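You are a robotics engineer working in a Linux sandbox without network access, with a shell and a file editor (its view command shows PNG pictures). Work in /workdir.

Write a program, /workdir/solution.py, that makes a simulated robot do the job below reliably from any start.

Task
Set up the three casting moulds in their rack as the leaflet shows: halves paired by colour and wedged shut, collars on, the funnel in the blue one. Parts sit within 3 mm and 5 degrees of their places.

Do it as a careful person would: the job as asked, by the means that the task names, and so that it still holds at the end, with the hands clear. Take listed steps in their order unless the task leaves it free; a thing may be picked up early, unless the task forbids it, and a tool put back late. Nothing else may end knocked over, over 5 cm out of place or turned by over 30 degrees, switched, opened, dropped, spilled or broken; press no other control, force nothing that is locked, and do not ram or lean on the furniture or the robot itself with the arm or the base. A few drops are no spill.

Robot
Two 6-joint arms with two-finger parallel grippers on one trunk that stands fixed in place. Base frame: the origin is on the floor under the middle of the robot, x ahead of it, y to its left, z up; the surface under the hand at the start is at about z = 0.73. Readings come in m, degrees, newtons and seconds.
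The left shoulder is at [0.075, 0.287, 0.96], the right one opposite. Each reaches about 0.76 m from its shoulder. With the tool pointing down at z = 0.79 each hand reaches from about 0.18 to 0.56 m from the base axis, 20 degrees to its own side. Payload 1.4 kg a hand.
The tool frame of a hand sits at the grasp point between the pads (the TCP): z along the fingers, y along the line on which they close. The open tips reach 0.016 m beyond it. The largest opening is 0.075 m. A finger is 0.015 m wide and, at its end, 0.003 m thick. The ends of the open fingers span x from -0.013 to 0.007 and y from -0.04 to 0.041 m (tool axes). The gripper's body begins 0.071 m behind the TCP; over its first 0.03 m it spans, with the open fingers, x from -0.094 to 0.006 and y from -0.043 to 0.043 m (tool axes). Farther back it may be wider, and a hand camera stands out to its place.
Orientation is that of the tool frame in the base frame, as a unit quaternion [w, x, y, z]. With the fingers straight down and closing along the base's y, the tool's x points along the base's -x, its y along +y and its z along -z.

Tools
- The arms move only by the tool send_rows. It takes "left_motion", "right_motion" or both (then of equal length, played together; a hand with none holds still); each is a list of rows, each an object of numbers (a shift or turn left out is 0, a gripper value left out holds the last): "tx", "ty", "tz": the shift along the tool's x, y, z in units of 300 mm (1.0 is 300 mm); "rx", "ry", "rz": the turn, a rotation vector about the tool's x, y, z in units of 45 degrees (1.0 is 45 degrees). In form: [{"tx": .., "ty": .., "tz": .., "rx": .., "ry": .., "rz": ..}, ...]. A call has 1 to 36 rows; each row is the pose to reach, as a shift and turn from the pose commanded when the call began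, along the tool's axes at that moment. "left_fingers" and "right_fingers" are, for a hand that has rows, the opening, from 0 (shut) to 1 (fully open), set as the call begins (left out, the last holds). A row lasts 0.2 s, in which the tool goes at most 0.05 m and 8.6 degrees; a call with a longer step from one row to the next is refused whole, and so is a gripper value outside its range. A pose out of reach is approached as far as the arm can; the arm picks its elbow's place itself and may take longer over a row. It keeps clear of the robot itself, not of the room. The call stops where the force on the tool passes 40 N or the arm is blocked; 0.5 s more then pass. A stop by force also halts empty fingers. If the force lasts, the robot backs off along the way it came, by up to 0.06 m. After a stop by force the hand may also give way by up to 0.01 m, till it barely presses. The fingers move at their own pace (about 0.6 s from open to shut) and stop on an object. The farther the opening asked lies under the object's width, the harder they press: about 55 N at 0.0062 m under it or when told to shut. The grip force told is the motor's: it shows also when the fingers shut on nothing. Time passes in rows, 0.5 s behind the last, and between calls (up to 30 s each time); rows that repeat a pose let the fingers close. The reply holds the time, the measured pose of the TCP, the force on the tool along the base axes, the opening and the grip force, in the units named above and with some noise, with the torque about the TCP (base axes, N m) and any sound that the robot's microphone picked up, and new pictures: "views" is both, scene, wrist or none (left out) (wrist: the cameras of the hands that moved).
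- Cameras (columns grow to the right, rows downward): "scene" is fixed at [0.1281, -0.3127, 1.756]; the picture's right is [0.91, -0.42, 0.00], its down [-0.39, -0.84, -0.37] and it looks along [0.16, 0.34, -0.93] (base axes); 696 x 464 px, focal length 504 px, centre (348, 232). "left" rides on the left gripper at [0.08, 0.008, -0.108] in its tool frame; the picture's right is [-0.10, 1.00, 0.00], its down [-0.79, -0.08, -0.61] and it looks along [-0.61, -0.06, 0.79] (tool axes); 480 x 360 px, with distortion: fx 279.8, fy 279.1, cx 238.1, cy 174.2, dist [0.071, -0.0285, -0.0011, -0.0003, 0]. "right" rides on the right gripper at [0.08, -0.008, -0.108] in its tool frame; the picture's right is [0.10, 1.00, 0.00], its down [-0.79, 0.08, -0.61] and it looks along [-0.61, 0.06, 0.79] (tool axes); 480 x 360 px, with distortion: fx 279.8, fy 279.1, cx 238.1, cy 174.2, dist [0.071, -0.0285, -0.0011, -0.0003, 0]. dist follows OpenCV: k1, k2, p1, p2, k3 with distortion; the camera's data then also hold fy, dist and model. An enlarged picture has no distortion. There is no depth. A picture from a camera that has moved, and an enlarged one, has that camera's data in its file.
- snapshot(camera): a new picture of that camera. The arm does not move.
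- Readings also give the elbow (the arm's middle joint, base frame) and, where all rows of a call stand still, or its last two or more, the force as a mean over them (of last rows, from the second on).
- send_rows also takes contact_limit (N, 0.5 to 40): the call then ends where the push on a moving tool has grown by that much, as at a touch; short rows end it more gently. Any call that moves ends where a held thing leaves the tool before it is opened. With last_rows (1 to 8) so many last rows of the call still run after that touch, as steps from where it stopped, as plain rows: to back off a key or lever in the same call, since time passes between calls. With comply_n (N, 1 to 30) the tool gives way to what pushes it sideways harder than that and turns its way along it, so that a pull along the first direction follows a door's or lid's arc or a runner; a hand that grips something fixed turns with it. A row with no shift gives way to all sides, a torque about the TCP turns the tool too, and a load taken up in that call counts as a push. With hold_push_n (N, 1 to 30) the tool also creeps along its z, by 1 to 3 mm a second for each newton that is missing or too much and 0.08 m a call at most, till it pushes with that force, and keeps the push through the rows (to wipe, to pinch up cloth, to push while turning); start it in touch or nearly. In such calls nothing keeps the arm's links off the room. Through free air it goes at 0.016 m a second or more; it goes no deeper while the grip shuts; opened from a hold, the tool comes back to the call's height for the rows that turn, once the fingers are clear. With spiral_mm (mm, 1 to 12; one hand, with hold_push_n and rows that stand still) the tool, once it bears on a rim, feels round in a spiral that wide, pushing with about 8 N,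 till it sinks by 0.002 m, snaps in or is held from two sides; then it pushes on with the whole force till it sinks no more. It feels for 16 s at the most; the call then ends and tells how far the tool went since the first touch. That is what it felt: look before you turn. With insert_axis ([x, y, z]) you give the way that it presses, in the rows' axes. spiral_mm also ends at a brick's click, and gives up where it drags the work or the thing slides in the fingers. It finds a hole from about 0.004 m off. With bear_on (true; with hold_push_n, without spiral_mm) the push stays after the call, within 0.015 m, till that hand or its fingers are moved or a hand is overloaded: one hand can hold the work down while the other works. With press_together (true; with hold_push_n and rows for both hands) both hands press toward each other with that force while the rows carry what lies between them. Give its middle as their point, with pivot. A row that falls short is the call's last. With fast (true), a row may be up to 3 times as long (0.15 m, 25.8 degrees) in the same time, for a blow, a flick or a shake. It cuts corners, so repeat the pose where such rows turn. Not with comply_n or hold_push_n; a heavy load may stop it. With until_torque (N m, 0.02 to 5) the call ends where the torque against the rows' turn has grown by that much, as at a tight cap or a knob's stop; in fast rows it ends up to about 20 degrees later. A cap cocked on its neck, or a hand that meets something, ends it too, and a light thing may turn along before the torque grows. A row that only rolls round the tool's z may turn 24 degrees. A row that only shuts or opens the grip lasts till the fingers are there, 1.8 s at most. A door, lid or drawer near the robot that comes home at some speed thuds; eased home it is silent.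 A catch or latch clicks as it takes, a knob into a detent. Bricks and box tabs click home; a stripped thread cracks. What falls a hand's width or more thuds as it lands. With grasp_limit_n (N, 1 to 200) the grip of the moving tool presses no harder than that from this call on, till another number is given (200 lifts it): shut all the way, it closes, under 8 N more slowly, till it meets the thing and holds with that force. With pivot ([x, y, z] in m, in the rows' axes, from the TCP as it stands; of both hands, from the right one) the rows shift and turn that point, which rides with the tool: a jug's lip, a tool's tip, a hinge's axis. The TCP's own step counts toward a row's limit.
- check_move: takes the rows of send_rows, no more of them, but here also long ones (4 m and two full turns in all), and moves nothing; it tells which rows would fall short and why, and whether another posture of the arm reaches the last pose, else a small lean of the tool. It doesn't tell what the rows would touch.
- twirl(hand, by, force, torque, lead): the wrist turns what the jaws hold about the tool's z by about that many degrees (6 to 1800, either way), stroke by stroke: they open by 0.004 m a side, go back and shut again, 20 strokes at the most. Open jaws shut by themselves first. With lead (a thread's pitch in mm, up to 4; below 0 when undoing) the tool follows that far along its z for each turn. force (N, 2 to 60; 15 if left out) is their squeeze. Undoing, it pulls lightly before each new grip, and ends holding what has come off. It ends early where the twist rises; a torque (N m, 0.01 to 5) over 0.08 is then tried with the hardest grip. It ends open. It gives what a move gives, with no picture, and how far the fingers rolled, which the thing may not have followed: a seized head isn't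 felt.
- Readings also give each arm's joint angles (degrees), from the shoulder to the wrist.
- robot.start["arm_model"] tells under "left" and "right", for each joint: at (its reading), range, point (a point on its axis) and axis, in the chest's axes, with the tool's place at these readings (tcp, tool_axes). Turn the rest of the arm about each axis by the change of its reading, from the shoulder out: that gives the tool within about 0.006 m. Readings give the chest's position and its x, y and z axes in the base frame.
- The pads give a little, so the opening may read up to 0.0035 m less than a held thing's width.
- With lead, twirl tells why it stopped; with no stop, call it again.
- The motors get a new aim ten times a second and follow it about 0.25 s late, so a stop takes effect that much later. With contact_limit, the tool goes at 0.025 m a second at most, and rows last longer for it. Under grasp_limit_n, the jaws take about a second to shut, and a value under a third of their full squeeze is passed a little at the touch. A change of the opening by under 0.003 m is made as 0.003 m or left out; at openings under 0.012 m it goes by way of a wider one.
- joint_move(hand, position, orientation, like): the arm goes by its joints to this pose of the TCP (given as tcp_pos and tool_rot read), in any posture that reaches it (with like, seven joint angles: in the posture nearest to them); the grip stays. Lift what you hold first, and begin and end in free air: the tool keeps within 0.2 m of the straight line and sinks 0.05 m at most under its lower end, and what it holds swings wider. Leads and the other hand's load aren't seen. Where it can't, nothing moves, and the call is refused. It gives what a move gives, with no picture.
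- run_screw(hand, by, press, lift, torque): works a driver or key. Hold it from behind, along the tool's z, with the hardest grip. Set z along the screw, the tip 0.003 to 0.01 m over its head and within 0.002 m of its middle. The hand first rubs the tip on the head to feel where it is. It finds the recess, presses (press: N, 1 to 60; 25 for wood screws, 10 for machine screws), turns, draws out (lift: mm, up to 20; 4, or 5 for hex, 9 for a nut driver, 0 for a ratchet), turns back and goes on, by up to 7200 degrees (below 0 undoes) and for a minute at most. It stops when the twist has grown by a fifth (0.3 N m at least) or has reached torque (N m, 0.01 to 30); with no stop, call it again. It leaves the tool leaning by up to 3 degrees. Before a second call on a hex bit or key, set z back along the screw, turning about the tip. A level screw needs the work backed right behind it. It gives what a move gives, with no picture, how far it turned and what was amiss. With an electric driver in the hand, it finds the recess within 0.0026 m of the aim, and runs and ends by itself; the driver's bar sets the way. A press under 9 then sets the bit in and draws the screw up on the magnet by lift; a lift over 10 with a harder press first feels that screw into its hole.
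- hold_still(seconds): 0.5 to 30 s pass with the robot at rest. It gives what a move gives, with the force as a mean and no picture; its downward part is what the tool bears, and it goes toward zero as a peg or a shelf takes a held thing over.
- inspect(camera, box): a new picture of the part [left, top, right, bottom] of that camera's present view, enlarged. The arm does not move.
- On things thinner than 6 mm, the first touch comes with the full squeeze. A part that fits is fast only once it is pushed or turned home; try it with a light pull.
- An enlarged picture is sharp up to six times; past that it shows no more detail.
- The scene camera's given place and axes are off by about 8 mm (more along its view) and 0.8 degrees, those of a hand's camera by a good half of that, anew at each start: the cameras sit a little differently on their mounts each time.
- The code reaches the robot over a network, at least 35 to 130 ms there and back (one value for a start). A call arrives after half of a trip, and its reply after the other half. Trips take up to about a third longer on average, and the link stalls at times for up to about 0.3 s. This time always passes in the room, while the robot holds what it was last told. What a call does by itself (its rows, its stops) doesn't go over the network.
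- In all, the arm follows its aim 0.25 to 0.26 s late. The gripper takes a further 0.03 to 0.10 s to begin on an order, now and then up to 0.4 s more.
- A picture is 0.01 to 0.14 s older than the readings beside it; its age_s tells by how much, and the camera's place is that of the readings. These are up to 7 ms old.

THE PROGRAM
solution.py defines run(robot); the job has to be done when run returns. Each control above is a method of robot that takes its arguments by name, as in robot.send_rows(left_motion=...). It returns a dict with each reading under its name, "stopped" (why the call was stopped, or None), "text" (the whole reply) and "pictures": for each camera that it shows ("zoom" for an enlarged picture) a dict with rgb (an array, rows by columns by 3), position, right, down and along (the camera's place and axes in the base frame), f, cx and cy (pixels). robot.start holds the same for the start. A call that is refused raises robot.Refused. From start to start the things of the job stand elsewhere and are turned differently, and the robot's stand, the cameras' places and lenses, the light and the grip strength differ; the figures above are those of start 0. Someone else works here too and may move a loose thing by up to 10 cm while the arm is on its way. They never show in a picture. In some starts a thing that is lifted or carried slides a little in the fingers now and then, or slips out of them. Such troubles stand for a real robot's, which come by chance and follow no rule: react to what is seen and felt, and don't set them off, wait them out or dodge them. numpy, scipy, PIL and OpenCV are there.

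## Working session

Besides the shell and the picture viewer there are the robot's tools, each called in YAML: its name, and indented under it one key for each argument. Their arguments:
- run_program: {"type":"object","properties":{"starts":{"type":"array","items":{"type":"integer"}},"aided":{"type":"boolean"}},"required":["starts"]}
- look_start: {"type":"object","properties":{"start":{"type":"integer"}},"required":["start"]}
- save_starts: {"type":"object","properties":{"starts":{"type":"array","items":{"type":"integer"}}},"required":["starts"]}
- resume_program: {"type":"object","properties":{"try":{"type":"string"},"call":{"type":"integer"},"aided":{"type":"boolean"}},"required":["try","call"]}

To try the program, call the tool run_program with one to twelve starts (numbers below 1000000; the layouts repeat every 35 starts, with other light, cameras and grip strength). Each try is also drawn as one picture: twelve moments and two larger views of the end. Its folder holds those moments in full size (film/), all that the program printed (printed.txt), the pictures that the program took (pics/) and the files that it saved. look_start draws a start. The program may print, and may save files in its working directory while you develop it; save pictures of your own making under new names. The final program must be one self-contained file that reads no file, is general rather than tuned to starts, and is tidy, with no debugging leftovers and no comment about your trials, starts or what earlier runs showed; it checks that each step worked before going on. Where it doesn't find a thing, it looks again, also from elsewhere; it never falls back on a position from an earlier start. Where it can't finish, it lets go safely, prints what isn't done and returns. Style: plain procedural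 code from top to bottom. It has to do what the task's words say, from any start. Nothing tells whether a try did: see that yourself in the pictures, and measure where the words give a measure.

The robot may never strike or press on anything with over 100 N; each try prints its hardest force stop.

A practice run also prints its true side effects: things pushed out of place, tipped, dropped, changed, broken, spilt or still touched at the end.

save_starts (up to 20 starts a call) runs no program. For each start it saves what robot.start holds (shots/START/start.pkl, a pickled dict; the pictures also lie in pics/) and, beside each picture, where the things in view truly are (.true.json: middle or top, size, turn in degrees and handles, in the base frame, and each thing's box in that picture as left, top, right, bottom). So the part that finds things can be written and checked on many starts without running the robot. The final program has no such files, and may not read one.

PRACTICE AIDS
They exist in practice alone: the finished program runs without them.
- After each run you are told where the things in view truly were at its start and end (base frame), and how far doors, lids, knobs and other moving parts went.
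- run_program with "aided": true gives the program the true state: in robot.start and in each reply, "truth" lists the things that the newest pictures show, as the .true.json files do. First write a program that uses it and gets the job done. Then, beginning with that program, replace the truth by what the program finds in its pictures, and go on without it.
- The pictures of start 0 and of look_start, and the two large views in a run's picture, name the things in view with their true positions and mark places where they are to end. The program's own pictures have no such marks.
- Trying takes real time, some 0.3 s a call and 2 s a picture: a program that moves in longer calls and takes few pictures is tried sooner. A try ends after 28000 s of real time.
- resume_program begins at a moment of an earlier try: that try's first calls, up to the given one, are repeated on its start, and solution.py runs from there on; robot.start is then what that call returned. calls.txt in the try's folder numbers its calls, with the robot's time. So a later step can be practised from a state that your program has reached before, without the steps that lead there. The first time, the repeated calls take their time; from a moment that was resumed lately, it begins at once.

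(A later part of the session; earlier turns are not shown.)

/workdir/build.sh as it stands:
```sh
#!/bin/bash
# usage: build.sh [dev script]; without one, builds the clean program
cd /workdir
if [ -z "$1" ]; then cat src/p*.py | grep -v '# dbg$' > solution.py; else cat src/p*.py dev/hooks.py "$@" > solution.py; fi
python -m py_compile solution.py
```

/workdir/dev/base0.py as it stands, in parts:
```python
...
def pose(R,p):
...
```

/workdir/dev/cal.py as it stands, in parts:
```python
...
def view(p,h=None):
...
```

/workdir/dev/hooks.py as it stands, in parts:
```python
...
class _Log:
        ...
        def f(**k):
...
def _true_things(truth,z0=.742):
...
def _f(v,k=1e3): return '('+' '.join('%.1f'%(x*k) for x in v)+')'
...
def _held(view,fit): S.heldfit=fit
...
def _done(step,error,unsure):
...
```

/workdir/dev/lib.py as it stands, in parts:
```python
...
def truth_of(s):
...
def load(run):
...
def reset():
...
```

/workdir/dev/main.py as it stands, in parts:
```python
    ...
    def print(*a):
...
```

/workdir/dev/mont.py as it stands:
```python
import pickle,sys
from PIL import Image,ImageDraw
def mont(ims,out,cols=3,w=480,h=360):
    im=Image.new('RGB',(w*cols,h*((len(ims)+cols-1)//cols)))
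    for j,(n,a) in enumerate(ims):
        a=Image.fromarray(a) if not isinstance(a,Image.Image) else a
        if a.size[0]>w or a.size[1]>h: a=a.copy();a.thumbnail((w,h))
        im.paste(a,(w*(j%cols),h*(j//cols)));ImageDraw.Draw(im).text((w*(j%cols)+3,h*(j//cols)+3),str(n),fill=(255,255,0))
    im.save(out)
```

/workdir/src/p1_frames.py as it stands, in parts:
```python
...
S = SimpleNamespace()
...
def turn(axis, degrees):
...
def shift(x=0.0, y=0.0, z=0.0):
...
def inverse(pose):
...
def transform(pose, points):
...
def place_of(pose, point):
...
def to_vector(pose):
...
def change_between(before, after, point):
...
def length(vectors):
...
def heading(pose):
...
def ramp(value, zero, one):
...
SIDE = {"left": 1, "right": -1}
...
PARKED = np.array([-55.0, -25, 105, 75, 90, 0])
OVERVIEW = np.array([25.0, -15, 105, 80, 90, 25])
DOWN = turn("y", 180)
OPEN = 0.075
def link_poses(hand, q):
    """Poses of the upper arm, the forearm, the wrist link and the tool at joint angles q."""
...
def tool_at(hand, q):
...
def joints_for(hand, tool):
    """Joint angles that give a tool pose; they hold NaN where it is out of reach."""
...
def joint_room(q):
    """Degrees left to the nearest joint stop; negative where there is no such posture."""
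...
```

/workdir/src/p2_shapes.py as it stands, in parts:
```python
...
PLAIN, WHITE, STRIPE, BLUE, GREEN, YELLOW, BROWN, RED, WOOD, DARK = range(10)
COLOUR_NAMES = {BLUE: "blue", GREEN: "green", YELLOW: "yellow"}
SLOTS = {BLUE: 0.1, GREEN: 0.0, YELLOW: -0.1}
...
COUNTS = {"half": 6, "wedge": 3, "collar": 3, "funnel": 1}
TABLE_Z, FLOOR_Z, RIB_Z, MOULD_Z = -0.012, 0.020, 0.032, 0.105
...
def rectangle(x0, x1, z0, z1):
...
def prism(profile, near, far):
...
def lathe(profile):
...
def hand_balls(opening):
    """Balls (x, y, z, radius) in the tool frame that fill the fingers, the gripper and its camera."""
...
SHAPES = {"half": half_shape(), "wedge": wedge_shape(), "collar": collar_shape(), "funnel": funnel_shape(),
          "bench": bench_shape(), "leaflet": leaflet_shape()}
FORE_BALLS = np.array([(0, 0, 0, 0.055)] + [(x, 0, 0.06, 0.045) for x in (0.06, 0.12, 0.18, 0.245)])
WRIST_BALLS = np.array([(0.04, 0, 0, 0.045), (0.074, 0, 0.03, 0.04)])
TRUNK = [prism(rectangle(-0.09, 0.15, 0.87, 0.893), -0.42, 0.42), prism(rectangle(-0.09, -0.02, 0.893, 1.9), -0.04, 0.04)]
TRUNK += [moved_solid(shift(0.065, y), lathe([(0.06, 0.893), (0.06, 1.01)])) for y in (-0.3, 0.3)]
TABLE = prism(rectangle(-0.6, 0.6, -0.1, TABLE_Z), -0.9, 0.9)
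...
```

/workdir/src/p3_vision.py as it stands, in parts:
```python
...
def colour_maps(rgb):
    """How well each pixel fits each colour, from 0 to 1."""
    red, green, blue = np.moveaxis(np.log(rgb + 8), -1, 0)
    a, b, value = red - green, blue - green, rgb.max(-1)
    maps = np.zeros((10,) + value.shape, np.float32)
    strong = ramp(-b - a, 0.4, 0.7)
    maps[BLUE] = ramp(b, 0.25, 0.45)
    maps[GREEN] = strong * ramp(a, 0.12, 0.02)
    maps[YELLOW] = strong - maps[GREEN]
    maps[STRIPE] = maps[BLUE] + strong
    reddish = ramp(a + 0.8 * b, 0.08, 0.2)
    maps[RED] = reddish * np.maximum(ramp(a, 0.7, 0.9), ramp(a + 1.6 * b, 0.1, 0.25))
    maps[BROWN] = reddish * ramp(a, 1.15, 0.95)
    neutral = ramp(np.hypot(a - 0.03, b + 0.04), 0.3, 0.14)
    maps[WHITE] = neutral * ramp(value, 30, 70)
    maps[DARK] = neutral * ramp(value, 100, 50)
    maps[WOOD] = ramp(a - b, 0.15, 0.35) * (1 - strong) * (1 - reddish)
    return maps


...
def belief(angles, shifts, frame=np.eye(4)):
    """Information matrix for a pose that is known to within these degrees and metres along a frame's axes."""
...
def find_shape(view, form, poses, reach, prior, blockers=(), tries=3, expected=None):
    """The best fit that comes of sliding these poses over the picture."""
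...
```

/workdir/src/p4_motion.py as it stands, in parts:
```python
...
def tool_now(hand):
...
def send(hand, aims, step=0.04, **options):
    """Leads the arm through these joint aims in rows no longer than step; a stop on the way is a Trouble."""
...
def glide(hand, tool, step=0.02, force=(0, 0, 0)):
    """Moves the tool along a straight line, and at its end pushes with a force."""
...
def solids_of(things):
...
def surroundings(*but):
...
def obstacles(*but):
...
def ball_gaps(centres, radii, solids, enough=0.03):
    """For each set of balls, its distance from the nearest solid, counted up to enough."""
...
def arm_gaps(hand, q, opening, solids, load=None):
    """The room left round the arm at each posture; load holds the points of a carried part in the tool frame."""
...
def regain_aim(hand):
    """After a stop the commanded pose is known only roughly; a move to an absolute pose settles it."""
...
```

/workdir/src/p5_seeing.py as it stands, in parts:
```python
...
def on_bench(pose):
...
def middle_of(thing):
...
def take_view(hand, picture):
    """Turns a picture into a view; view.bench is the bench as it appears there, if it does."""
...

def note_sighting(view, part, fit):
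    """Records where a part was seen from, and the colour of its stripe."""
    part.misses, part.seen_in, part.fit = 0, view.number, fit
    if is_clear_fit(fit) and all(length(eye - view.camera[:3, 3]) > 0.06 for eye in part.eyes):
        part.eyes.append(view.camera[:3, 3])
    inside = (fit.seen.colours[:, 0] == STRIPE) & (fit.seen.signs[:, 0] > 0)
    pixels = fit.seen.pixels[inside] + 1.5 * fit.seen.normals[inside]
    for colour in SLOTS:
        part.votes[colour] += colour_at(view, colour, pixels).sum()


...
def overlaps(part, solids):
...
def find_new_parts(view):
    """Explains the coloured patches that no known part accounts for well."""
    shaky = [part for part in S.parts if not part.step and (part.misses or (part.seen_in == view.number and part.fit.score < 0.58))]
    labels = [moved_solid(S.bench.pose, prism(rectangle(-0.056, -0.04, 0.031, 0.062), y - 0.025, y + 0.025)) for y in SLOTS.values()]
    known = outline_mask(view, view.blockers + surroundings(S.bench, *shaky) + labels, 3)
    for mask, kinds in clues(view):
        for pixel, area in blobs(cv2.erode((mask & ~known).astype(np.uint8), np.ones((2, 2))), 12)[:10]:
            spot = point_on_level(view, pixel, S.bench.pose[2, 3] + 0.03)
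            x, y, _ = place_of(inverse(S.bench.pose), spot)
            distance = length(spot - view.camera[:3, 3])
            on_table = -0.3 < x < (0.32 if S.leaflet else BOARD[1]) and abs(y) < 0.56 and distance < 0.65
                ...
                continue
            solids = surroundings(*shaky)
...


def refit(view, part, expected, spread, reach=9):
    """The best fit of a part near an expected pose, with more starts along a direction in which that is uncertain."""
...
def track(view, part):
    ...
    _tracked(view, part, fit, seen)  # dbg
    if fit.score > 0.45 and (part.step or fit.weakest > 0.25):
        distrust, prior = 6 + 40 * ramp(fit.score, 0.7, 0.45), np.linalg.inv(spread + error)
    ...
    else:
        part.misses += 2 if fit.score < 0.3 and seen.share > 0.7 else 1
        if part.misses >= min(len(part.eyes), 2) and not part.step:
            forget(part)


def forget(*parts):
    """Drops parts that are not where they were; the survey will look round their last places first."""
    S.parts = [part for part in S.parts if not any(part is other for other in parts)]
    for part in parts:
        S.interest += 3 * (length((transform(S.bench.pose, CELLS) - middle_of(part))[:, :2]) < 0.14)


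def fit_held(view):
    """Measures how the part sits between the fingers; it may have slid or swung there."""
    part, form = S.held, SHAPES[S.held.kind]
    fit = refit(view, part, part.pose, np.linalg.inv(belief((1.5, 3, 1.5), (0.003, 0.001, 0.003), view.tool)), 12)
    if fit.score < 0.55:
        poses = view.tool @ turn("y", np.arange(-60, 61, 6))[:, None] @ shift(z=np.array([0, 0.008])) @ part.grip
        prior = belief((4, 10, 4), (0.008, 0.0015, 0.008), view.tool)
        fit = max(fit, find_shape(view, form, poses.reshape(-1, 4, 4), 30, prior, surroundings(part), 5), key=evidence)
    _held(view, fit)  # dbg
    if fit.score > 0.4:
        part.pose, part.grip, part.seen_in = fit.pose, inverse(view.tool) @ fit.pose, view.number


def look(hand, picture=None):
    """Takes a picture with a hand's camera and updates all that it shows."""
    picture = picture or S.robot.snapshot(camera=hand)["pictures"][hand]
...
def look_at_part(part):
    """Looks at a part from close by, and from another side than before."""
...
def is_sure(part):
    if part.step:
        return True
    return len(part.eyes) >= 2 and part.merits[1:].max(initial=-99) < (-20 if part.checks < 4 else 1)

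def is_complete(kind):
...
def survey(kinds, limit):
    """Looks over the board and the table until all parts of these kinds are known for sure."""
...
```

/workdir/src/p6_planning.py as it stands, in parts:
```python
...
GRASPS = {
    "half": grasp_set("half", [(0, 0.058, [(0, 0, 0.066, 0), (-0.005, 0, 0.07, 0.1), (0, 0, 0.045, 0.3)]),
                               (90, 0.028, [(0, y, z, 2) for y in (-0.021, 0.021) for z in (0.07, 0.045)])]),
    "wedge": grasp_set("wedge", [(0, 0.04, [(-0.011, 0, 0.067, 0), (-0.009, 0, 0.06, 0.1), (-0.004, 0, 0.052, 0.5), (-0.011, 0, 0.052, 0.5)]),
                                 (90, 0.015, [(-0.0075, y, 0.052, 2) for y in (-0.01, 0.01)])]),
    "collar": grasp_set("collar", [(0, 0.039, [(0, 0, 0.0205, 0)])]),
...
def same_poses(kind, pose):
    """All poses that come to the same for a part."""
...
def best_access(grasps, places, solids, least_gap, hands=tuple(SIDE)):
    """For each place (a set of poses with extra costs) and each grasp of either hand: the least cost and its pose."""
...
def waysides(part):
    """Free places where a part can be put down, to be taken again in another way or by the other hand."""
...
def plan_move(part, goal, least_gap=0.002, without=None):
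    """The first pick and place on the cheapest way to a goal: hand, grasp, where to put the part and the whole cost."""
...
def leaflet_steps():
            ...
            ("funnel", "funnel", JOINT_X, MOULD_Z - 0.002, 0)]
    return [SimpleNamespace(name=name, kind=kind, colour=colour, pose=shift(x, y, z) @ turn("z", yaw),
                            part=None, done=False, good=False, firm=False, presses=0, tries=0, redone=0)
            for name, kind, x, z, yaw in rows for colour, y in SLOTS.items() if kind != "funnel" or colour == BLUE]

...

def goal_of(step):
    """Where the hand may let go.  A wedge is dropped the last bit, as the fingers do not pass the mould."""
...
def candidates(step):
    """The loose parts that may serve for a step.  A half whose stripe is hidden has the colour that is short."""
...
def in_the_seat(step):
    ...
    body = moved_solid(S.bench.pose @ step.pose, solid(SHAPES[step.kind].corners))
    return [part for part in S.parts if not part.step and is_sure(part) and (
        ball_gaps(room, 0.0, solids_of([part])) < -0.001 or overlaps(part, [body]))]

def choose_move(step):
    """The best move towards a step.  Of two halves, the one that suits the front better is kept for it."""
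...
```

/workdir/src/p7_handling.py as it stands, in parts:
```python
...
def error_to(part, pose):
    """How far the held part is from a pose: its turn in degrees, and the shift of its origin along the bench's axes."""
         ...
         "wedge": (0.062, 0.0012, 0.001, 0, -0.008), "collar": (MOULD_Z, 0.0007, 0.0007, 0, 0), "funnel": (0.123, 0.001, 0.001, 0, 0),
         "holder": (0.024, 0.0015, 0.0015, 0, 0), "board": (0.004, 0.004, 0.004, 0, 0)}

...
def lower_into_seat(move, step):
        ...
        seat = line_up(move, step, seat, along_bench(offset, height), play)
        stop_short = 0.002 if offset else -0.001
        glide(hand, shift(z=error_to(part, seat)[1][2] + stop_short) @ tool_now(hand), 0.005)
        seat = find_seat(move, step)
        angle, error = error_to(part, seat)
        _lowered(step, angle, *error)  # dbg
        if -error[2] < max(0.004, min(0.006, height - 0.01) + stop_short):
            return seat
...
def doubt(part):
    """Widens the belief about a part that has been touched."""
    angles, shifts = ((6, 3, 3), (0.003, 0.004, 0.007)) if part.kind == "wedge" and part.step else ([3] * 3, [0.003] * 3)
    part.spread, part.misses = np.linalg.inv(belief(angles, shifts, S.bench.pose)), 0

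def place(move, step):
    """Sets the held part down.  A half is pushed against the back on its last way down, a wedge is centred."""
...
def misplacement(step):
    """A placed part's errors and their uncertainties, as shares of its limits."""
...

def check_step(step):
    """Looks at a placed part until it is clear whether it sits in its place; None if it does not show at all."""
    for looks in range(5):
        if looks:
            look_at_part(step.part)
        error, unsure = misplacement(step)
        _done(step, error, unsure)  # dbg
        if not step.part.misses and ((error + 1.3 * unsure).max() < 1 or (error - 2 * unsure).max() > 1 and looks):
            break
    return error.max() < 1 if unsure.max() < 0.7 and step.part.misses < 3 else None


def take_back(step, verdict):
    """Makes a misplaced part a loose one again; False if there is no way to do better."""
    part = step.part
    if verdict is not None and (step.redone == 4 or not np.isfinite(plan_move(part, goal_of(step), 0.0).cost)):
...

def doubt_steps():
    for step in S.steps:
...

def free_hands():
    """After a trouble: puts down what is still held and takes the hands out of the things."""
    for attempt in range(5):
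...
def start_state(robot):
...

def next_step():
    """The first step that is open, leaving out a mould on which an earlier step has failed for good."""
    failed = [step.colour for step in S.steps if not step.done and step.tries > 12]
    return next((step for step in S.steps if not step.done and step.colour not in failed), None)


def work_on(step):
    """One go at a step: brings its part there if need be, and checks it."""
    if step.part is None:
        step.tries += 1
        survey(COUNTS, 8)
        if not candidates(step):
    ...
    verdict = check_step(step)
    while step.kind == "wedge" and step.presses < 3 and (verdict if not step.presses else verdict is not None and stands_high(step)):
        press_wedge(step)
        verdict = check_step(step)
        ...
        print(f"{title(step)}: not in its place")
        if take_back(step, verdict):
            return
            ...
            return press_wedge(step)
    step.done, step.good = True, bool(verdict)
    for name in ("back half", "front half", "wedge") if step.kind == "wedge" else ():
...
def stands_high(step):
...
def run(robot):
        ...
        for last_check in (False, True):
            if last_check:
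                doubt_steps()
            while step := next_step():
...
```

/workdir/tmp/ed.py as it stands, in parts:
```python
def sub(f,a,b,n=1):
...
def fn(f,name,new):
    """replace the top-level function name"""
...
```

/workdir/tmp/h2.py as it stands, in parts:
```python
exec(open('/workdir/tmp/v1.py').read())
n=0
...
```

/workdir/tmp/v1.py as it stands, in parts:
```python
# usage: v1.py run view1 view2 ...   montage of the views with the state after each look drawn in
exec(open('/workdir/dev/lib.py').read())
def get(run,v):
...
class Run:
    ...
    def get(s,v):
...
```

```bash
cd /workdir && cat > tmp/e.py <<'E'
exec(open('tmp/ed.py').read())
sub(3,"reddish = ramp(a + 0.8 * b, 0.08, 0.2)","reddish = ramp(a + 0.6 * b, 0.14, 0.24)")
fn(5,'fit_held','''
def fit_held(view):
    """Measures how the part sits between the fingers; it may have slid or swung there."""
    part, form = S.held, SHAPES[S.held.kind]
    fit = refit(view, part, part.pose, np.linalg.inv(belief((1, 3, 1), (0.003, 0.001, 0.003), view.tool)), 12)
    if fit.support < 0.6 and fit.share > 0.45:
        poses = view.tool @ turn("y", np.arange(-60, 61, 6))[:, None] @ shift(z=np.array([0, 0.008])) @ part.grip
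        prior = belief((4, 10, 4), (0.008, 0.0015, 0.008), view.tool)
        swung = find_shape(view, form, poses.reshape(-1, 4, 4), 30, prior, surroundings(part), 5)
        if swung.score > max(0.55, fit.support + 0.12) and swung.count > max(30, 0.6 * fit.count):
            fit = swung
    _held(view, fit)  # dbg
    if is_match(fit):
        part.pose, part.grip, part.seen_in = fit.pose, inverse(view.tool) @ fit.pose, view.number
''')
sub(5,'''def note_sighting(''','''def is_match(fit):
    """Enough for a part that is expected there; in shade its colour may be lost."""
    return fit.score > 0.45 or fit.support > 0.6


def note_sighting(''')
E
python tmp/e.py && cat > tmp/h3.py <<'E'
exec(open('/workdir/tmp/v1.py').read())
out={}
for run in sys.argv[1:]:
    R=Run(run)
    for v in range(20,min(len(R.st),400)+1):
        x=pickle.loads(R.st[v-1][2]);p=x['held']
        if p is None or p.hand!=R.st[v-1][0]: continue
        g=R.get(v)
        if not g: continue
        p=S.held;g0=p.grip;view=take_view(g[0],g[1]);view.number=v;fit_held(view);f=S.heldfit
        c=change_between(g0,p.grip,SHAPES[p.kind].middle);z=transform(on_bench(p.pose),SHAPES[p.kind].corners)[:,2].min()
        out.setdefault((p.kind,z>.06),[]).append((f.count,f.share,f.support,f.score,np.degrees(length(c[:3])),length(c[3:])*1e3))
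        if length(c[:3])>.12: print(run,v,p.kind,'z%.0f'%(z*1e3),'n%d sh%.2f %.2f/%.2f'%(f.count,f.share,f.support,f.score),_f(c[:3],57.3),_f(c[3:]))
for k in sorted(out): print(k,len(out[k]),*[np.percentile(np.array(out[k])[:,j],[3,50,97]).round(2) for j in range(6)])
E
(python tmp/h3.py 015_start2 016_start0 016_start8 > tmp/o1.txt 2>&1 &  python tmp/h3.py 016_start1 016_start6 016_start10 > tmp/o2.txt 2>&1; wait); cat tmp/o1.txt tmp/o2.txt | cut -c1-170
```

```text
016_start0 176 wedge z98 n76 sh0.81 0.91/0.91 (0.2 50.1 -0.1) (23.7 -0.3 14.5)
016_start8 349 wedge z38 n73 sh0.77 0.79/0.79 (-0.0 19.9 -0.2) (18.2 -1.0 -3.7)
('collar', np.True_) 21 [60. 63. 78.] [0.9  0.93 0.94] [0.76 0.86 0.95] [0.76 0.86 0.95] [0.06 0.28 1.96] [0.02 0.23 2.98]
('funnel', np.True_) 16 [114.3 167.5 180. ] [0.83 0.95 0.97] [0.66 0.69 0.73] [0.66 0.69 0.73] [0.07 0.14 0.97] [0.02 0.26 2.44]
('half', np.False_) 258 [ 76.  93. 124.] [0.71 0.85 0.94] [0.73 0.91 0.97] [0.57 0.91 0.97] [0.01 0.07 0.59] [0.01 0.03 0.69]
('half', np.True_) 133 [ 76.   119.   148.04] [0.77 0.89 0.96] [0.73 0.8  0.95] [0.61 0.79 0.95] [0.05 0.32 1.13] [0.02 0.34 3.16]
('wedge', np.False_) 51 [18.  19.  76.5] [0.46 0.78 0.83] [0.6  0.82 0.97] [0.45 0.81 0.97] [0.01 0.28 1.76] [0.02 0.24 2.58]
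('wedge', np.True_) 54 [18.59 73.   76.  ] [0.74 0.78 0.84] [0.72 0.85 0.96] [0.52 0.77 0.96] [0.06 0.48 2.83] [0.07 0.56 3.89]
016_start6 260 half z151 n126 sh0.96 0.80/0.80 (-1.8 8.9 0.8) (3.9 0.9 -2.8)
016_start6 306 half z149 n125 sh0.95 0.80/0.80 (-1.5 6.8 0.9) (3.0 0.8 -1.8)
016_start6 356 half z151 n125 sh0.95 0.81/0.81 (-2.1 6.6 0.6) (2.8 1.0 -2.0)
016_start10 174 wedge z69 n73 sh0.77 0.96/0.89 (1.9 20.5 1.1) (13.7 -2.3 2.0)
('collar', np.False_) 8 [61.  62.5 63. ] [0.92 0.93 0.93] [0.88 0.88 0.93] [0.88 0.88 0.93] [0.03 0.09 0.19] [0.04 0.06 0.14]
('collar', np.True_) 22 [61.   68.5  75.37] [0.89 0.91 0.94] [0.81 0.86 0.96] [0.79 0.86 0.96] [0.08 0.17 1.03] [0.02 0.17 2.67]
('half', np.False_) 153 [ 38.4 114.  143. ] [0.55 0.91 1.  ] [0.62 0.77 0.91] [0.58 0.73 0.87] [0.04 0.21 2.22] [0.03 0.17 1.09]
('half', np.True_) 117 [ 54.44 122.   149.04] [0.85 0.92 1.  ] [0.58 0.8  0.87] [0.53 0.79 0.87] [0.04 0.44 6.72] [0.04 0.71 3.56]
('wedge', np.False_) 46 [ 0.   34.   70.55] [0.   0.44 0.87] [0.   0.87 0.99] [0.   0.86 0.99] [0.   0.33 2.29] [0.   0.36 1.49]
('wedge', np.True_) 81 [46.4 72.  81. ] [0.61 0.77 0.91] [0.66 0.88 0.97] [0.52 0.87 0.97] [0.08 0.61 2.33] [0.12 0.75 3.54]
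```

```bash
cd /workdir && cat > tmp/l1.py <<'E'
exec(open('dev/lib.py').read())
for s in range(35):
    th=_true_things(truth_of(s));B=[t for t in th if t.kind=='bench'][0]
    n={k:sum(t.kind==k for t in th) for k in COUNTS}
    print(s,'%.2f,%.2f,%.0f'%(*B.pose[:2,3],heading(B.pose)),''.join(map(str,n.values())),*['%s(%s)t%d'%(t.kind[0],_f(place_of(inverse(B.pose),t.centre))[1:-1].replace('.0','').replace('.5',''),t.tilt) for t in th if t.kind in COUNTS and (t.tilt>3 or t.kind=='funnel')])
E
python tmp/l1.py | sed 's/\([0-9]\)\.[0-9]\([ )]\)/\1\2/g'
```

```text
0 0.37,0.03,0 6331 f(-17 -390 30)t0
1 0.46,-0.06,-45 6331 f(-46 -260 18)t65
2 0.37,0.03,0 6331 f(-119 -365 31)t0
3 0.37,0.18,0 6331 f(-73 -310 30)t0
4 0.47,0.28,0 6331 f(-61 -381 18)t65
5 0.37,0.08,0 6331 f(-82 -373 30)t0
6 0.37,0.03,0 6331 w(-138 -157 4)t81 f(-119 -365 31)t0
7 0.37,0.13,0 6331 f(-18 -380 30)t0
8 0.37,0.08,0 6331 h(197 279 2)t90 f(-73 -327 18)t65
9 0.37,0.08,0 6331 f(-118 -327 30)t0
10 0.37,0.08,0 6331 h(193 342 17)t90 f(-30 -400 30)t0
11 0.37,0.13,0 6331 f(-39 -383 30)t0
12 0.37,0.13,0 6331 f(-101 -312 30)t0
13 0.37,0.13,0 6331 f(-40 -379 30)t0
14 0.37,0.08,0 6331 w(-145 -157 4)t81 f(-118 -312 30)t0
15 0.37,0.03,0 6331 f(-69 -402 30)t0
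16 0.37,0.18,0 6331 w(-144 146 4)t81 f(-119 -365 31)t0
17 0.37,0.18,0 6331 w(-121 56 4)t81 f(-79 -388 30)t0
18 0.53,-0.06,-45 6331 w(-106 95 4)t81 h(180 -334 3)t90 f(-60 -342 30)t0
19 0.47,0.28,0 6331 f(-50 -385 30)t0
20 0.37,0.18,0 6331 f(-22 -388 30)t0
21 0.37,0.08,0 6331 f(-60 -380 30)t0
22 0.37,0.08,0 6031 f(-69 -391 30)t0
23 0.37,0.08,0 6331 w(-129 -144 4)t81 f(-84 -379 30)t0Traceback (most recent call last):
  File "/workdir/tmp/l1.py", line 3, in <module>
    th=_true_things(truth_of(s));B=[t for t in th if t.kind=='bench'][0]
                                   ~~~~~~~~~~~~~~~~~~~~~~~~~~~~~~~~~~^^^
IndexError: list index out of range
```

```bash
cd /workdir && cat > tmp/e.py <<'E'
exec(open('tmp/ed.py').read())
sub(5,"shaky = [part for part in S.parts if not part.step and (part.misses or (part.seen_in == view.number and part.fit.score < 0.58))]",
 "shaky = [part for part in S.parts if (not is_sure(part) if part.step else\n                                          part.misses or part.seen_in == view.number and part.fit.score < 0.58)]")
sub(5,"if fit.score > 0.45 and (part.step or fit.weakest > 0.25):","if is_match(fit) and (part.step or fit.weakest > 0.25):")
sub(5,"""    else:
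        part.misses += 2 if fit.score < 0.3 and seen.share > 0.7 else 1
""","""    elif not part.step or len(seen.points) > 30:
        part.misses += 2 if fit.support < 0.35 and seen.share > 0.7 else 1
""")
sub(5,"""    for part in parts:
        S.interest +=""","""    for part in parts:
        if part.step:
            reopen(part.step)
        S.interest +=""")
sub(5,"""    if part.step:
        return True
    return len""","""    if part.step:
        return part.step.firm or part.misses < 3
    return len""")
sub(6,"""def goal_of(step):""","""def reopen(step):
    \"\"\"Makes a step's part a loose one again, and with it what has been put on that mould since.\"\"\"
    for other in S.steps[S.steps.index(step):]:
        if other.part and (other is step or other.colour == step.colour and other.kind != "half"):
            other.part.step, other.part, other.done, other.firm = None, None, False, False
    step.redone += 1


def goal_of(step):""")
sub(6,"""    return [part for part in S.parts if not part.step and is_sure(part) and (
        ball_gaps(room, 0.0, solids_of([part])) < -0.001 or overlaps(part, [body]))]""","""    loose = sorted([part for part in S.parts if not part.step and is_sure(part)], key=lambda part: -middle_of(part)[2])
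    return [part for part in loose if ball_gaps(room, 0.0, solids_of([part])) < -0.001 or overlaps(part, [body])]""")
sub(7,"""((6, 3, 3), (0.003, 0.004, 0.007)) if part.kind == "wedge" and part.step else ([3] * 3, [0.003] * 3)
    part.spread, part.misses = np.linalg.inv(belief(angles, shifts, S.bench.pose)), 0""",
"""((5, 1.5, 1.5), (0.0015, 0.003, 0.005)) if part.kind == "wedge" and part.step else ([2.5] * 3, [0.0025] * 3)
    part.spread, part.misses, part.checks = np.linalg.inv(belief(angles, shifts, S.bench.pose)), 0, 0""")
fn(7,'check_step','''
def check_step(step):
    """Looks at a placed part until it is clear whether it sits in its place."""
    part = step.part
    for looks in range(4):
        if looks:
            look_at_part(part)
        if step.part is None:
            return False
        error, unsure = misplacement(step)
        _done(step, error, unsure)  # dbg
        if not part.misses and ((error + unsure).max() < 1 or (error - 2 * unsure).max() > 1 and looks > 1):
            break
    return error.max() < 1 and is_sure(part)
''')
fn(7,'take_back','''
def take_back(step):
    """Opens a step again whose part is misplaced or is found elsewhere; False if there is no way to do better."""
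    part, S.upset = step.part, True
    if part and not is_sure(part):
        survey([part.kind], 12)
        if step.part and not is_sure(part) and is_complete(part.kind):
            forget(part)
    elif part and step.redone < 4 and np.isfinite(plan_move(part, goal_of(step), 0.0).cost):
        reopen(step)
    return step.part is None
''')
fn(7,'doubt_steps','''
def doubt_steps(reach):
    """Has those placed parts checked again that lie within this distance of a hand."""
    for step in S.steps:
        if step.part and not step.firm and min(length(tool_now(hand)[:3, 3] - middle_of(step.part)) for hand in SIDE) < reach:
            step.done = False
            doubt(step.part)
''')
fn(7,'next_step','''
def next_step():
    """The first step that is open, leaving out a mould on which an earlier step has failed for good."""
    failed = []
    for step in S.steps:
        if not step.done and step.colour not in failed:
            if step.tries <= 12:
                return step
            failed.append(step.colour)
    return None
''')
sub(7,"""    while step.kind == "wedge" and step.presses < 3 and (verdict if not step.presses else verdict is not None and stands_high(step)):
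""","""    while step.kind == "wedge" and step.part and step.presses < 3 and (stands_high(step) if step.presses else verdict):
""")
sub(7,"if take_back(step, verdict):","if take_back(step):")
sub(7,"step.done, step.good = True, bool(verdict)","step.done, step.good = True, verdict")
sub(7,"""            if last_check:
                doubt_steps()""","""            if last_check:
                doubt_steps(np.inf)""")
sub(7,"""                    free_hands()
                    doubt_steps()""","""                    doubt_steps(0.1)
                    free_hands()""")
sub(7,'''"board": (0.004, 0.004, 0.004, 0, 0)}''','''"board": (0.008, 0.004, 0.004, 0, 0)}''')
sub(7,"""        stop_short = 0.002 if offset else -0.001
        glide(hand, shift(z=error_to(part, seat)[1][2] + stop_short) @ tool_now(hand), 0.005)
""","""        stop_short = 0.002 if offset else -0.001 if step else -0.003
        glide(hand, shift(z=error_to(part, seat)[1][2] + stop_short) @ tool_now(hand), 0.005)
""")
sub(7,"if -error[2] < max(0.004, min(0.006, height - 0.01) + stop_short):","if -error[2] < (max(0.004, min(0.006, height - 0.01) + stop_short) if step else 0.011):")
E
python tmp/e.py; grep -n "S.steps.index" src/*.py; python tmp/t.py 016_start8 0 8 3
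```

```text
src/p6_planning.py:143:    for other in S.steps[S.steps.index(step):]:
== 016_start8 62 troubles
[85 v31] back half yellow left VIA (-160.0 327.5 14.0) cost 10.4 from (160.9 261.2 2.2) w58 tilt 18>18
[117 v43]   lowered 0.7deg (1.5 0.8 -6.5) res (-0.1 -0.0 6.8) F [-2.3, -2.5, 16.7] held 0.82
[120 v44]   lined 0.6deg (0.1 1.3 -0.7) res (0.3 -1.2 0.1) held 0.82 n105 NOBENCH
[122 v45]   lowered 0.6deg (0.2 1.0 -6.4) res (-0.1 0.3 7.4) F [-0.8, -3.1, 15.6] held 0.81
back half of the yellow mould: the half does not go into its seat
[148 v54] back half yellow left VIA (-138.7 333.2 14.0) cost 11.3 from (18.6 230.3 15.5) w58 tilt 7>6
[180 v66]   lowered 0.5deg (-0.2 -1.1 -5.4) res (0.6 1.1 6.6) F [-1.4, 0.0, 8.9] held 0.95
[183 v67]   lined 0.1deg (0.1 0.0 0.5) res (-0.1 0.0 -0.5) held 0.94 n76 NOBENCH
[185 v68]   lowered 0.2deg (-0.3 -1.0 -5.5) res (0.4 0.9 6.6) F [-1.8, -0.7, 9.0] held 0.96
back half of the yellow mould: the half does not go into its seat
[204 v74] back half yellow left VIA (-138.8 333.2 14.0) cost 11.5 from (26.8 209.0 15.1) w58 tilt 6>6
[236 v86]   lowered 0.1deg (-0.1 -0.8 -5.6) res (0.5 1.2 6.6) F [-1.1, 0.1, 9.2] held 0.95
[239 v87]   lined 0.1deg (0.5 0.1 0.1) res (-0.6 -0.2 0.1) held 0.96 n76 NOBENCH
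[241 v88]   lowered 0.1deg (0.2 -0.6 -5.5) res (0.3 0.7 6.4) F [-0.9, -1.3, 8.5] held 0.95
back half of the yellow mould: the half does not go into its seat
[260 v94] back half yellow left VIA (-138.7 333.2 14.0) cost 12.0 from (27.1 207.8 15.2) w58 tilt 6>6
[292 v106]   lowered 0.2deg (-0.7 -0.1 -5.5) res (1.0 0.9 6.2) F [-1.8, -1.0, 8.7] held 0.96
[295 v107]   lined 0.1deg (-0.3 -0.4 0.2) res (0.2 0.4 -0.2) held 0.94 n78 NOBENCH
[297 v108]   lowered 0.2deg (-0.9 -0.7 -5.4) res (0.7 0.4 6.2) F [-1.7, 0.7, 8.8] held 0.94
back half of the yellow mould: the half does not go into its seat
[316 v114] back half yellow left VIA (-123.2 348.8 14.0) cost 11.6 from (-71.8 229.1 15.0) w58 tilt 18>18
[320 v116]   pick 0.0 seen 0.98 (0.1 0.0 3.2) 0.6deg gap 3.3
[323 v116]   grip 57.8 of 58.0, 34N res (-1.5 -1.2 0.6)
  !! 329 None ["left hand out of reach, approached as far as the arm can: row 4 (row 4: the arm would meet the robot's body; short by 0.004 m and 0.0 
back half of the yellow mould: the left arm stopped short (out of reach)
[356 v128]   lowered 0.3deg (0.2 -0.9 -6.9) res (0.0 -0.0 7.8) F [0.1, -0.8, 6.1] held 0.91
[359 v129]   lined 0.2deg (-0.3 -0.1 -0.4) res (0.4 0.1 0.3) held 0.91 n92 NOBENCH
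[361 v130]   lowered 0.2deg (-0.2 0.0 -6.9) res (-0.1 -0.1 7.8) F [-1.0, 0.4, 5.6] held 0.91
the half does not go into its seat
[388 v140]   lowered 0.4deg (-0.5 0.8 -4.8) res (-0.1 0.3 5.7) F [-2.1, -0.9, 3.1] held 0.96
[391 v141]   lined 0.4deg (-0.0 0.8 -0.3) res (0.0 -0.8 0.8) held 0.96 n94 NOBENCH
[393 v142]   lowered 0.3deg (1.3 -0.3 -5.1) res (-1.2 1.1 5.7) F [-7.2, 0.0, 4.3] held 0.95
the half does not go into its seat
[420 v152]   lowered 0.4deg (1.2 -0.2 -6.2) res (-0.1 0.1 7.3) F [-1.0, -0.6, 6.3] held 0.91
[423 v153]   lined 0.3deg (0.9 -0.1 0.5) res (-0.8 0.1 -0.5) held 0.91 n93 NOBENCH
[425 v154]   lowered 0.3deg (1.2 0.1 -6.6) res (-0.2 -0.3 7.7) F [-0.3, 1.1, 5.6] held 0.91
the half does not go into its seat
```

```bash
cd /workdir && cat > tmp/e.py <<'E'
exec(open('tmp/ed.py').read())
sub(6,"""    for other in S.steps[S.steps.index(step):]:
        if other.part and (other is step or other.colour == step.colour and other.kind != "half"):""","""    for other in S.steps:
        if other.part and (other is step or other.colour == step.colour and other.layer > max(step.layer, 1)):""")
sub(6,"""    return [SimpleNamespace(name=name, kind=kind, colour=colour, pose""","""    return [SimpleNamespace(name=name, kind=kind, colour=colour, layer=layer, pose""")
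sub(6,"for name, kind, x, z, yaw in rows for","for layer, (name, kind, x, z, yaw) in enumerate(rows) for")
E
python tmp/e.py; grep -h "!!" runs/01[3-6]*/dbg.txt | cut -c1-200 | sed 's/approached as far as the arm can//' | head -20; cat > tmp/b1.py <<'E'
exec(open('/workdir/tmp/v1.py').read())
import re
for run in ['016_start8','016_start10','016_start6','016_start1']:
    log=pickle.load(open(f'runs/{run}/log.pkl','rb'))
    for l in open(f'runs/{run}/dbg.txt'):
        if l.startswith('  !!'):
            i=int(l.split()[1]);h='left' if 'left' in l else 'right';m=log[i][2];q=np.delete(m[h+'_joint angles'],2)
            _,fore,wrist,tool=link_poses(h,q);b=hand_balls(m[h+'_opening'])
            print(run,i,h,q,m[h+'_tcp_pos'],[['%.0f'%(1e3*ball_gaps(transform(p,g[:,:3]),g[:,3],[s],.2)) for s in TRUNK] for p,g in ((tool,b),(wrist,WRIST_BALLS),(fore,FORE_BALLS))])
E
python tmp/b1.py
```

```text
  !! 78 stopped in row 7 (right hand): the held thing left the tool; the commanded pose is now the measured one ['stopped in row 7 (right hand): the held thing left the tool; the commanded pose is now
  !! 63 stopped in row 6 (left hand): the held thing left the tool; the commanded pose is now the measured one ['stopped in row 6 (left hand): the held thing left the tool; the commanded pose is now t
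  !! 600 stopped in row 7 (left hand): the held thing left the tool; the commanded pose is now the measured one ['stopped in row 7 (left hand): the held thing left the tool; the commanded pose is now 
  !! 329 None ["left hand out of reach, : row 4 (row 4: the arm would meet the robot's body; short by 0.004 m and 0.0 degrees)"]
  !! 488 None ["left hand out of reach, : row 6 (row 6: the arm would meet the robot's body; short by 0.009 m and 0.0 degrees)"]
  !! 644 None ["left hand out of reach, : row 6 (row 6: the arm would meet the robot's body; short by 0.011 m and 0.0 degrees)"]
  !! 717 None ["left hand out of reach, : row 6 (row 6: the arm would meet the robot's body; short by 0.012 m and 0.0 degrees)"]
016_start8 329 left [-78.2   3.  142.4  40.3  70.3  74.6] [0.1926, 0.4654, 0.8421] [['5', '200', '200', '84'], ['78', '200', '200', '114'], ['118', '200', '200', '81']]
016_start8 488 left [-78.2   5.5 141.9  38.8  71.2  74.5] [0.1912, 0.4691, 0.8333] [['9', '200', '200', '87'], ['71', '200', '200', '119'], ['111', '200', '200', '88']]
016_start8 644 left [-78.8   4.8 142.2  39.   71.3  74.7] [0.189, 0.4694, 0.8345] [['8', '200', '200', '86'], ['72', '200', '200', '117'], ['112', '200', '200', '86']]
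016_start8 717 left [-78.6   4.5 142.1  39.4  71.6  74.8] [0.1885, 0.4691, 0.8355] [['8', '200', '200', '86'], ['74', '200', '200', '117'], ['114', '200', '200', '85']]
```

```bash
cd /workdir && cat > tmp/e.py <<'E'
exec(open('tmp/ed.py').read())
sub(2,"TRUNK = [prism(rectangle(-0.09, 0.15, 0.87, 0.893), -0.42, 0.42)","TRUNK = [prism(rectangle(-0.09, 0.162, 0.858, 0.9), -0.432, 0.432)")
sub(2,"lathe([(0.06, 0.893), (0.06, 1.01)])","lathe([(0.068, 0.893), (0.068, 1.015)])")
E
python tmp/e.py; python - <<'E'
import json
for s in (6,8,26,1,24):
    seen=set()
    for c in ('scene','left','right'):
        for x in json.load(open(f'/workdir/shots/{s}/pics/000_{c}.true.json'))['things']:
            if x['tilt']>3 and x['name'] not in seen and 'leaf' not in x['name']: seen.add(x['name']);print(s,{k:v for k,v in x.items() if k!='box'})
E
cd /workdir; cat > tmp/s1.py <<'E'
exec(open('/workdir/tmp/v1.py').read())
for run in ['016_start6','016_start8','016_start10','016_start1','016_start4']:
    R=Run(run);R.get(24)
    for p in S.parts:
        b=on_bench(p.pose)
        if b[2,2]<.95: print(run,p.kind,_f(place_of(b,SHAPES[p.kind].middle)),'x',p.pose[:3,0].round(2),'y',p.pose[:3,1].round(2),'z',p.pose[:3,2].round(2))
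E
python tmp/s1.py
```

```text
6 {'name': 'wooden wedge', 'centre': [0.231, -0.127, 0.746], 'size': [0.04, 0.018, 0.07], 'yaw': -1.0, 'tilt': 81, 'foot_top_z': [0.732, 0.76]}
8 {'name': 'yellow-striped mould half', 'centre': [0.566, 0.359, 0.744], 'size': [0.058, 0.031, 0.085], 'yaw': 117.0, 'tilt': 90, 'foot_top_z': [0.727, 0.762]}
8 {'name': 'slip funnel', 'centre': [0.296, -0.247, 0.76], 'size': [0.056, 0.056, 0.06], 'yaw': -49.0, 'tilt': 65, 'foot_top_z': [0.722, 0.798]}
26 {'name': 'wooden wedge', 'centre': [0.438, 0.097, 0.761], 'size': [0.04, 0.018, 0.07], 'yaw': -135.0, 'tilt': 55, 'foot_top_z': [0.733, 0.789]}
1 {'name': 'slip funnel', 'centre': [0.242, -0.215, 0.76], 'size': [0.056, 0.056, 0.06], 'yaw': 115.0, 'tilt': 65, 'foot_top_z': [0.712, 0.808]}
24 {'name': 'wooden wedge', 'centre': [0.359, 0.167, 0.746], 'size': [0.04, 0.018, 0.07], 'yaw': -30.0, 'tilt': 81, 'foot_top_z': [0.732, 0.76]}
24 {'name': 'slip funnel', 'centre': [0.392, -0.038, 0.76], 'size': [0.056, 0.056, 0.06], 'yaw': -88.0, 'tilt': 65, 'foot_top_z': [0.715, 0.805]}
016_start6 wedge (-138.6 -157.3 3.8) x [-0.    0.15  0.99] y [-1.   -0.01 -0.  ] z [ 0.01 -0.99  0.15]
016_start8 funnel (-73.1 -328.7 18.3) x [ 0.31  0.27 -0.91] y [-0.66  0.75 -0.  ] z [0.68 0.61 0.41]
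016_start8 half (199.1 280.3 2.4) x [-0.    0.02 -1.  ] y [-0.45  0.89  0.02] z [0.89 0.45 0.  ]
016_start10 half (194.1 340.4 16.2) x [-0.19  0.98  0.01] y [ 0.   -0.01  1.  ] z [ 0.98  0.19 -0.  ]
016_start1 funnel (-45.6 -263.2 19.1) x [-0.4  -0.06 -0.91] y [ 0.15 -0.99 -0.  ] z [-0.9  -0.14  0.41]
016_start4 funnel (-61.0 -383.1 18.7) x [ 0.38 -0.15 -0.91] y [ 0.37  0.93 -0.  ] z [ 0.85 -0.34  0.41]
```

```bash
cd /workdir && cat > tmp/p2.py <<'E'
exec(open('dev/lib.py').read())
def layout(s,dyaw=0,hrest=1):
    reset();th=_true_things(truth_of(s));B=[t for t in th if t.kind=='bench']
    S.bench=B[0] if B else SimpleNamespace(kind='bench',pose=shift(.469,.28,.742));L=[t for t in th if t.kind=='leaflet'];S.leaflet=L[0] if L else SimpleNamespace(kind='leaflet',pose=S.bench.pose@shift(.19,0,TABLE_Z))
    for t in th:
        if t.kind in COUNTS:
            if t.tilt>5:
                Y=turn('z',t.yaw+90+dyaw);f=SHAPES[t.kind]
                if t.kind=='half': Rr=Y@turn('z',180)@(turn('y',90*hrest) if t.centre[2]<.752 else turn('x',90*hrest))
                else: Rr=Y@turn('y',-t.tilt if t.kind=='wedge' else t.tilt)
                t.pose=shift(*t.centre)@Rr@shift(*-f.middle)
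                if t.tilt>60: t.pose=shift(z=(.73 if t.kind=='half' else .742)-transform(t.pose,f.corners)[:,2].min())@t.pose
            t.step=None;t.misses=0;t.penalties=np.zeros(2*len(GRASPS[t.kind].tools));t.eyes=[0,0];t.merits=np.zeros(1);t.checks=0;t.votes={c:100.*(c==t.colour) for c in SLOTS};S.parts.append(t)
def simulate(verbose=False,upto=None):
    msg='';worst=0
    for step in S.steps:
        if upto and (step.name,step.colour)==upto: return step
        for k in range(5):
            try: m=choose_move(step)
            except Trouble as e: msg+=' %s%s:'%(step.name[0],COLOUR_NAMES[step.colour][0])+('none' if 'found' in str(e) else 'FAIL');break
            if verbose or not m.final or k or m.cost>2.5: msg+=' %s%s:%s%s%.1f'%(step.name[0],COLOUR_NAMES[step.colour][0],m.hand[0].upper() if m.final else m.hand[0],'' if m.final else '>',m.cost)+('n' if m.width<.03 else '')+('' if m.part.kind==step.kind else m.part.kind)
            m.part.pose=S.bench.pose@m.end
            if m.final:
                m.part.pose=S.bench.pose@step.pose;m.part.step=step;step.part=m.part;break
    return msg
if 'p2' in sys.argv[0]:
  for a in sys.argv[1:]:
    a=list(map(int,a.split(',')));layout(*a);t0=time.time();print(*a,'n%d'%len(S.parts),simulate(),'t%.0f'%(time.time()-t0),flush=True)
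E
(python tmp/p2.py $(seq 0 2 34) > tmp/o1.txt 2>&1 & python tmp/p2.py $(seq 1 2 34) > tmp/o2.txt 2>&1; wait); sort -n tmp/o1.txt tmp/o2.txt | cut -c1-200
```

```text
0 n13  fg:l>4.2 fg:L1.2 wg:L2.6 t3
1 n13  bb:l>9.6n bb:L0.8 fb:r>4.2 fb:L0.9 fy:L3.1 cy:l>5.6 cy:R1.3 fb:r>5.2 fb:R0.6 t14
2 n13  wg:L2.6 t2
3 n13  fy:l>4.3 fy:L1.2 wy:FAIL t3
4 n13  by:l>3.7 by:L0.1 wb:L2.7 wg:L2.6 wy:L2.8 fb:L2.9 t4
5 n13  fb:r>4.2 fb:L1.2 wy:R2.7 t4
6 n13  wg:L2.6 wy:FAIL t5
7 n13  bb:r>4.1 bb:L0.1 wy:L2.6 t3
8 n13  by:l>14.4 by:l>9.3 by:l>4.7 by:R0.1 fb:r>4.3 fb:L1.3 wy:R2.7 t14
9 n13  fb:r>4.7 fb:R1.7 wy:R2.7 t3
10 n13  bb:r>3.8 bb:L0.8 fb:FAIL wy:R2.7 t4
11 n13  wy:L2.6 t2
12 n13  bb:r>3.3 bb:L0.1 wy:L2.6 t4
13 n13  bb:r>3.1 bb:L0.1 fb:l>4.3 fb:L1.2 wy:L2.6 t4
14 n13  wy:FAIL t3
15 n13  bg:l>3.2 bg:L0.1 fy:r>4.2 fy:R1.2 wg:L2.6 t7
16 n13  fg:r>4.4 fg:L1.2 wy:FAIL t4
17 n13  fg:l>4.2 fg:L1.2 wg:FAIL wy:FAIL t4
18 n13  bb:r>4.4 bb:L1.4 bg:r>6.2 bg:R1.8 fg:FAIL fy:FAIL wb:L2.6 wy:FAIL cb:r>8.1 cb:R2.5 cg:l>5.5 cg:R1.6 cy:FAIL t11
19 n13  bb:L2.7n wb:L2.7 wg:L2.6 wy:L2.8 t2
20 n13  fb:r>4.2 fb:L1.2 fg:l>4.4 fg:L1.2 wy:FAIL t5
21 n13  fb:l>4.4 fb:L1.2 fg:l>4.2 fg:L1.2 wy:R2.7 t5
22 n10  fb:r>4.3 fb:L1.2 wb:none wg:none wy:none t3
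23 n13  fb:l>4.2 fb:L1.2 wy:FAIL t3
24 n13  fb:r>5.0 fb:L0.9 fg:l>4.9 fg:L1.2 wb:L2.7 wg:L2.6 wy:FAIL t5
25 n13  fb:R2.8 wg:FAIL wy:FAIL t3
26 n13  bb:r>9.0n bb:L1.3 bg:r>3.8 bg:L0.8 fb:r>3.9 fb:L0.9 fg:FAIL fy:FAIL wy:l>5.6 wy:L0.5 cb:l>7.7 cb:L2.5 cg:L3.2 cy:l>6.0 cy:R1.7 t15
27 n13  fb:r>4.3 fb:L1.2 fg:l>4.2 fg:L1.2 wy:L2.6 t7
28 n13  bb:R3.0n bg:l>12.9n bg:l>6.7n bg:L0.1 wy:R2.7 t8
29 n13  fg:l>4.8 fg:L1.2 wb:L2.7 wg:L2.6 wy:L2.8 t6
30 n13  bb:L4.0n wg:L2.6 t2
31 n13  by:r>3.1 by:R0.1 fg:r>4.3 fg:R1.2 wg:L2.6 t6
32 n13  fg:l>4.3 fg:L1.2 fy:r>4.3 fy:R1.2 wy:FAIL t3
33 n13  fb:l>4.2 fb:L1.2 wy:L2.6 fb:L2.5 t3
34 n13  bb:L2.7n wb:L2.7 wg:L2.6 wy:FAIL t3
```

```bash
cd /workdir && cat > tmp/p3.py <<'E'
exec(open('tmp/p2.py').read())
def diag(s,name,col,*a):
    layout(s,*a);step=simulate(upto=(name,col));goal=goal_of(step)
    for part in candidates(step):
        G=GRASPS[part.kind];solids=obstacles(part);source=SimpleNamespace(poses=same_poses(part.kind,part.pose),costs=0.)
        (first,last),_=best_access(G,[source,goal],solids,0.);(f2,l2),_=best_access(G,[source,goal],[],0.)
        P=waysides(part);btw,_=best_access(G,P,solids,.003);F=np.isfinite(btw)
        n=len(G.tools);c=lambda x:(int(np.isfinite(x[:n]).sum()),int(np.isfinite(x[n:]).sum()))
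        a,b=(F&np.isfinite(first)).any(1),(F&np.isfinite(last)).any(1)
        print(s,name,'at',_f(part.pose[:3,3]),'x',part.pose[:3,0].round(2),'first',c(first),'free',c(f2),'last',c(last),'free',c(l2),'ways',len(P),a.sum(),b.sum(),(a&b).sum())
if 'p3' in sys.argv[0]:
  for s,n,c in [(3,'wedge',YELLOW),(20,'wedge',YELLOW),(32,'wedge',YELLOW),(6,'wedge',YELLOW),(14,'wedge',YELLOW),(17,'wedge',GREEN),(25,'wedge',GREEN),(34,'wedge',YELLOW),(10,'front half',BLUE),(18,'front half',GREEN),(18,'front half',YELLOW),(26,'front half',GREEN),(26,'front half',YELLOW),(18,'collar',YELLOW)]: diag(s,n,c)
E
python tmp/p3.py
```

```text
3 wedge at (215.0 255.0 742.0) x [1. 0. 0.] first (0, 0) free (34, 0) last (13, 16) free (32, 38) ways 234 0 2 0
20 wedge at (215.0 255.0 742.0) x [1. 0. 0.] first (0, 0) free (34, 0) last (13, 16) free (32, 38) ways 246 0 2 0
32 wedge at (215.0 255.0 742.0) x [1. 0. 0.] first (0, 0) free (34, 0) last (13, 16) free (32, 38) ways 246 0 2 0
6 wedge at (231.6 -91.0 748.9) x [0.   0.16 0.99] first (1, 4) free (23, 57) last (13, 13) free (34, 31) ways 246 0 3 0
14 wedge at (198.1 -52.0 748.9) x [-0.11  0.11  0.99] first (0, 1) free (24, 64) last (10, 13) free (32, 32) ways 246 0 2 0
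17 wedge at (215.0 255.0 742.0) x [1. 0. 0.] first (0, 0) free (34, 0) last (15, 5) free (30, 32) ways 246 0 2 0
17 wedge at (248.6 272.0 748.9) x [0.   0.16 0.99] first (0, 0) free (60, 20) last (15, 5) free (30, 32) ways 244 0 2 0
25 wedge at (231.5 202.4 748.9) x [-0.15 -0.02  0.99] first (0, 0) free (28, 28) last (13, 16) free (32, 38) ways 236 0 2 0
25 wedge at (242.0 52.0 748.9) x [0.   0.16 0.99] first (0, 0) free (28, 32) last (13, 16) free (32, 38) ways 226 0 4 0
34 wedge at (376.0 422.4 748.9) x [ 0.16 -0.    0.99] first (2, 0) free (28, 0) last (19, 6) free (29, 12) ways 238 0 3 0
10 front half at (574.4 381.4 759.0) x [-0.96 -0.29  0.  ] first (0, 0) free (6, 0) last (6, 4) free (74, 36) ways 234 0 53 0
18 front half at (799.4 174.4 741.5) x [-0.96 -0.28  0.  ] first (0, 0) free (0, 0) last (5, 7) free (12, 26) ways 120 0 45 0
18 front half at (710.5 70.1 741.5) x [ 1.   -0.07  0.  ] first (0, 0) free (9, 0) last (5, 23) free (12, 65) ways 120 0 56 0
26 front half at (809.1 165.8 741.5) x [0.57 0.82 0.  ] first (0, 0) free (2, 0) last (9, 0) free (15, 16) ways 120 0 30 0
26 front half at (784.8 287.7 741.5) x [-0.52  0.86  0.  ] first (0, 0) free (4, 0) last (6, 21) free (15, 51) ways 120 0 68 0
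18 collar at (751.0 274.0 742.0) x [0.53 0.85 0.  ] first (0, 0) free (3, 0) last (3, 14) free (6, 14) ways 130 0 64 0
```

```bash
cd /workdir && cat > dev/e7.py <<'E'
def run(robot):
    import pickle
    start_state(robot);rs=np.random.RandomState(1);out=[];hand='left'
    send(hand,[OVERVIEW]*2);send('right',[PARKED]*2);regain_aim(hand)
    T0=tool_at(hand,S.aim[hand])
    while len(out)<500:
        T=shift(rs.uniform(.16,.3),rs.uniform(-.12,.52),rs.uniform(.75,.92))@turn('z',rs.uniform(-180,180))@turn('y',rs.uniform(-40,40))@turn('x',rs.uniform(-20,20))@DOWN
        Ts=np.array([shift(.13,0,.1)@T,shift(.1)@T,T]);q=joints_for(hand,Ts)
        if joint_room(q).min()<4: continue
        g=arm_gaps(hand,q[2],OPEN,TRUNK)
        if not -.02<g<.029 or arm_gaps(hand,q[1],OPEN,TRUNK)<.029: continue
        mid=tool_at(hand,np.linspace(S.aim[hand],q[0],6)[1:-1])
        moves=to_vector(inverse(T0)@np.concatenate([mid,Ts]))
        rows=[dict(zip(("rx","ry","rz","tx","ty","tz"),map(float,m/np.repeat((np.pi/4,.3),3)))) for m in moves]
        try: r=robot.check_move(left_motion=rows)['text']
        except robot.Refused as e: r='REF '+str(e)
        out.append((q[2],g,r))
    pickle.dump(out,open('probe.pkl','wb'))
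    for o in out[:2]: print(o[1],o[2][:300])
E
./build.sh dev/e7.py
```

```text
(no output)
```

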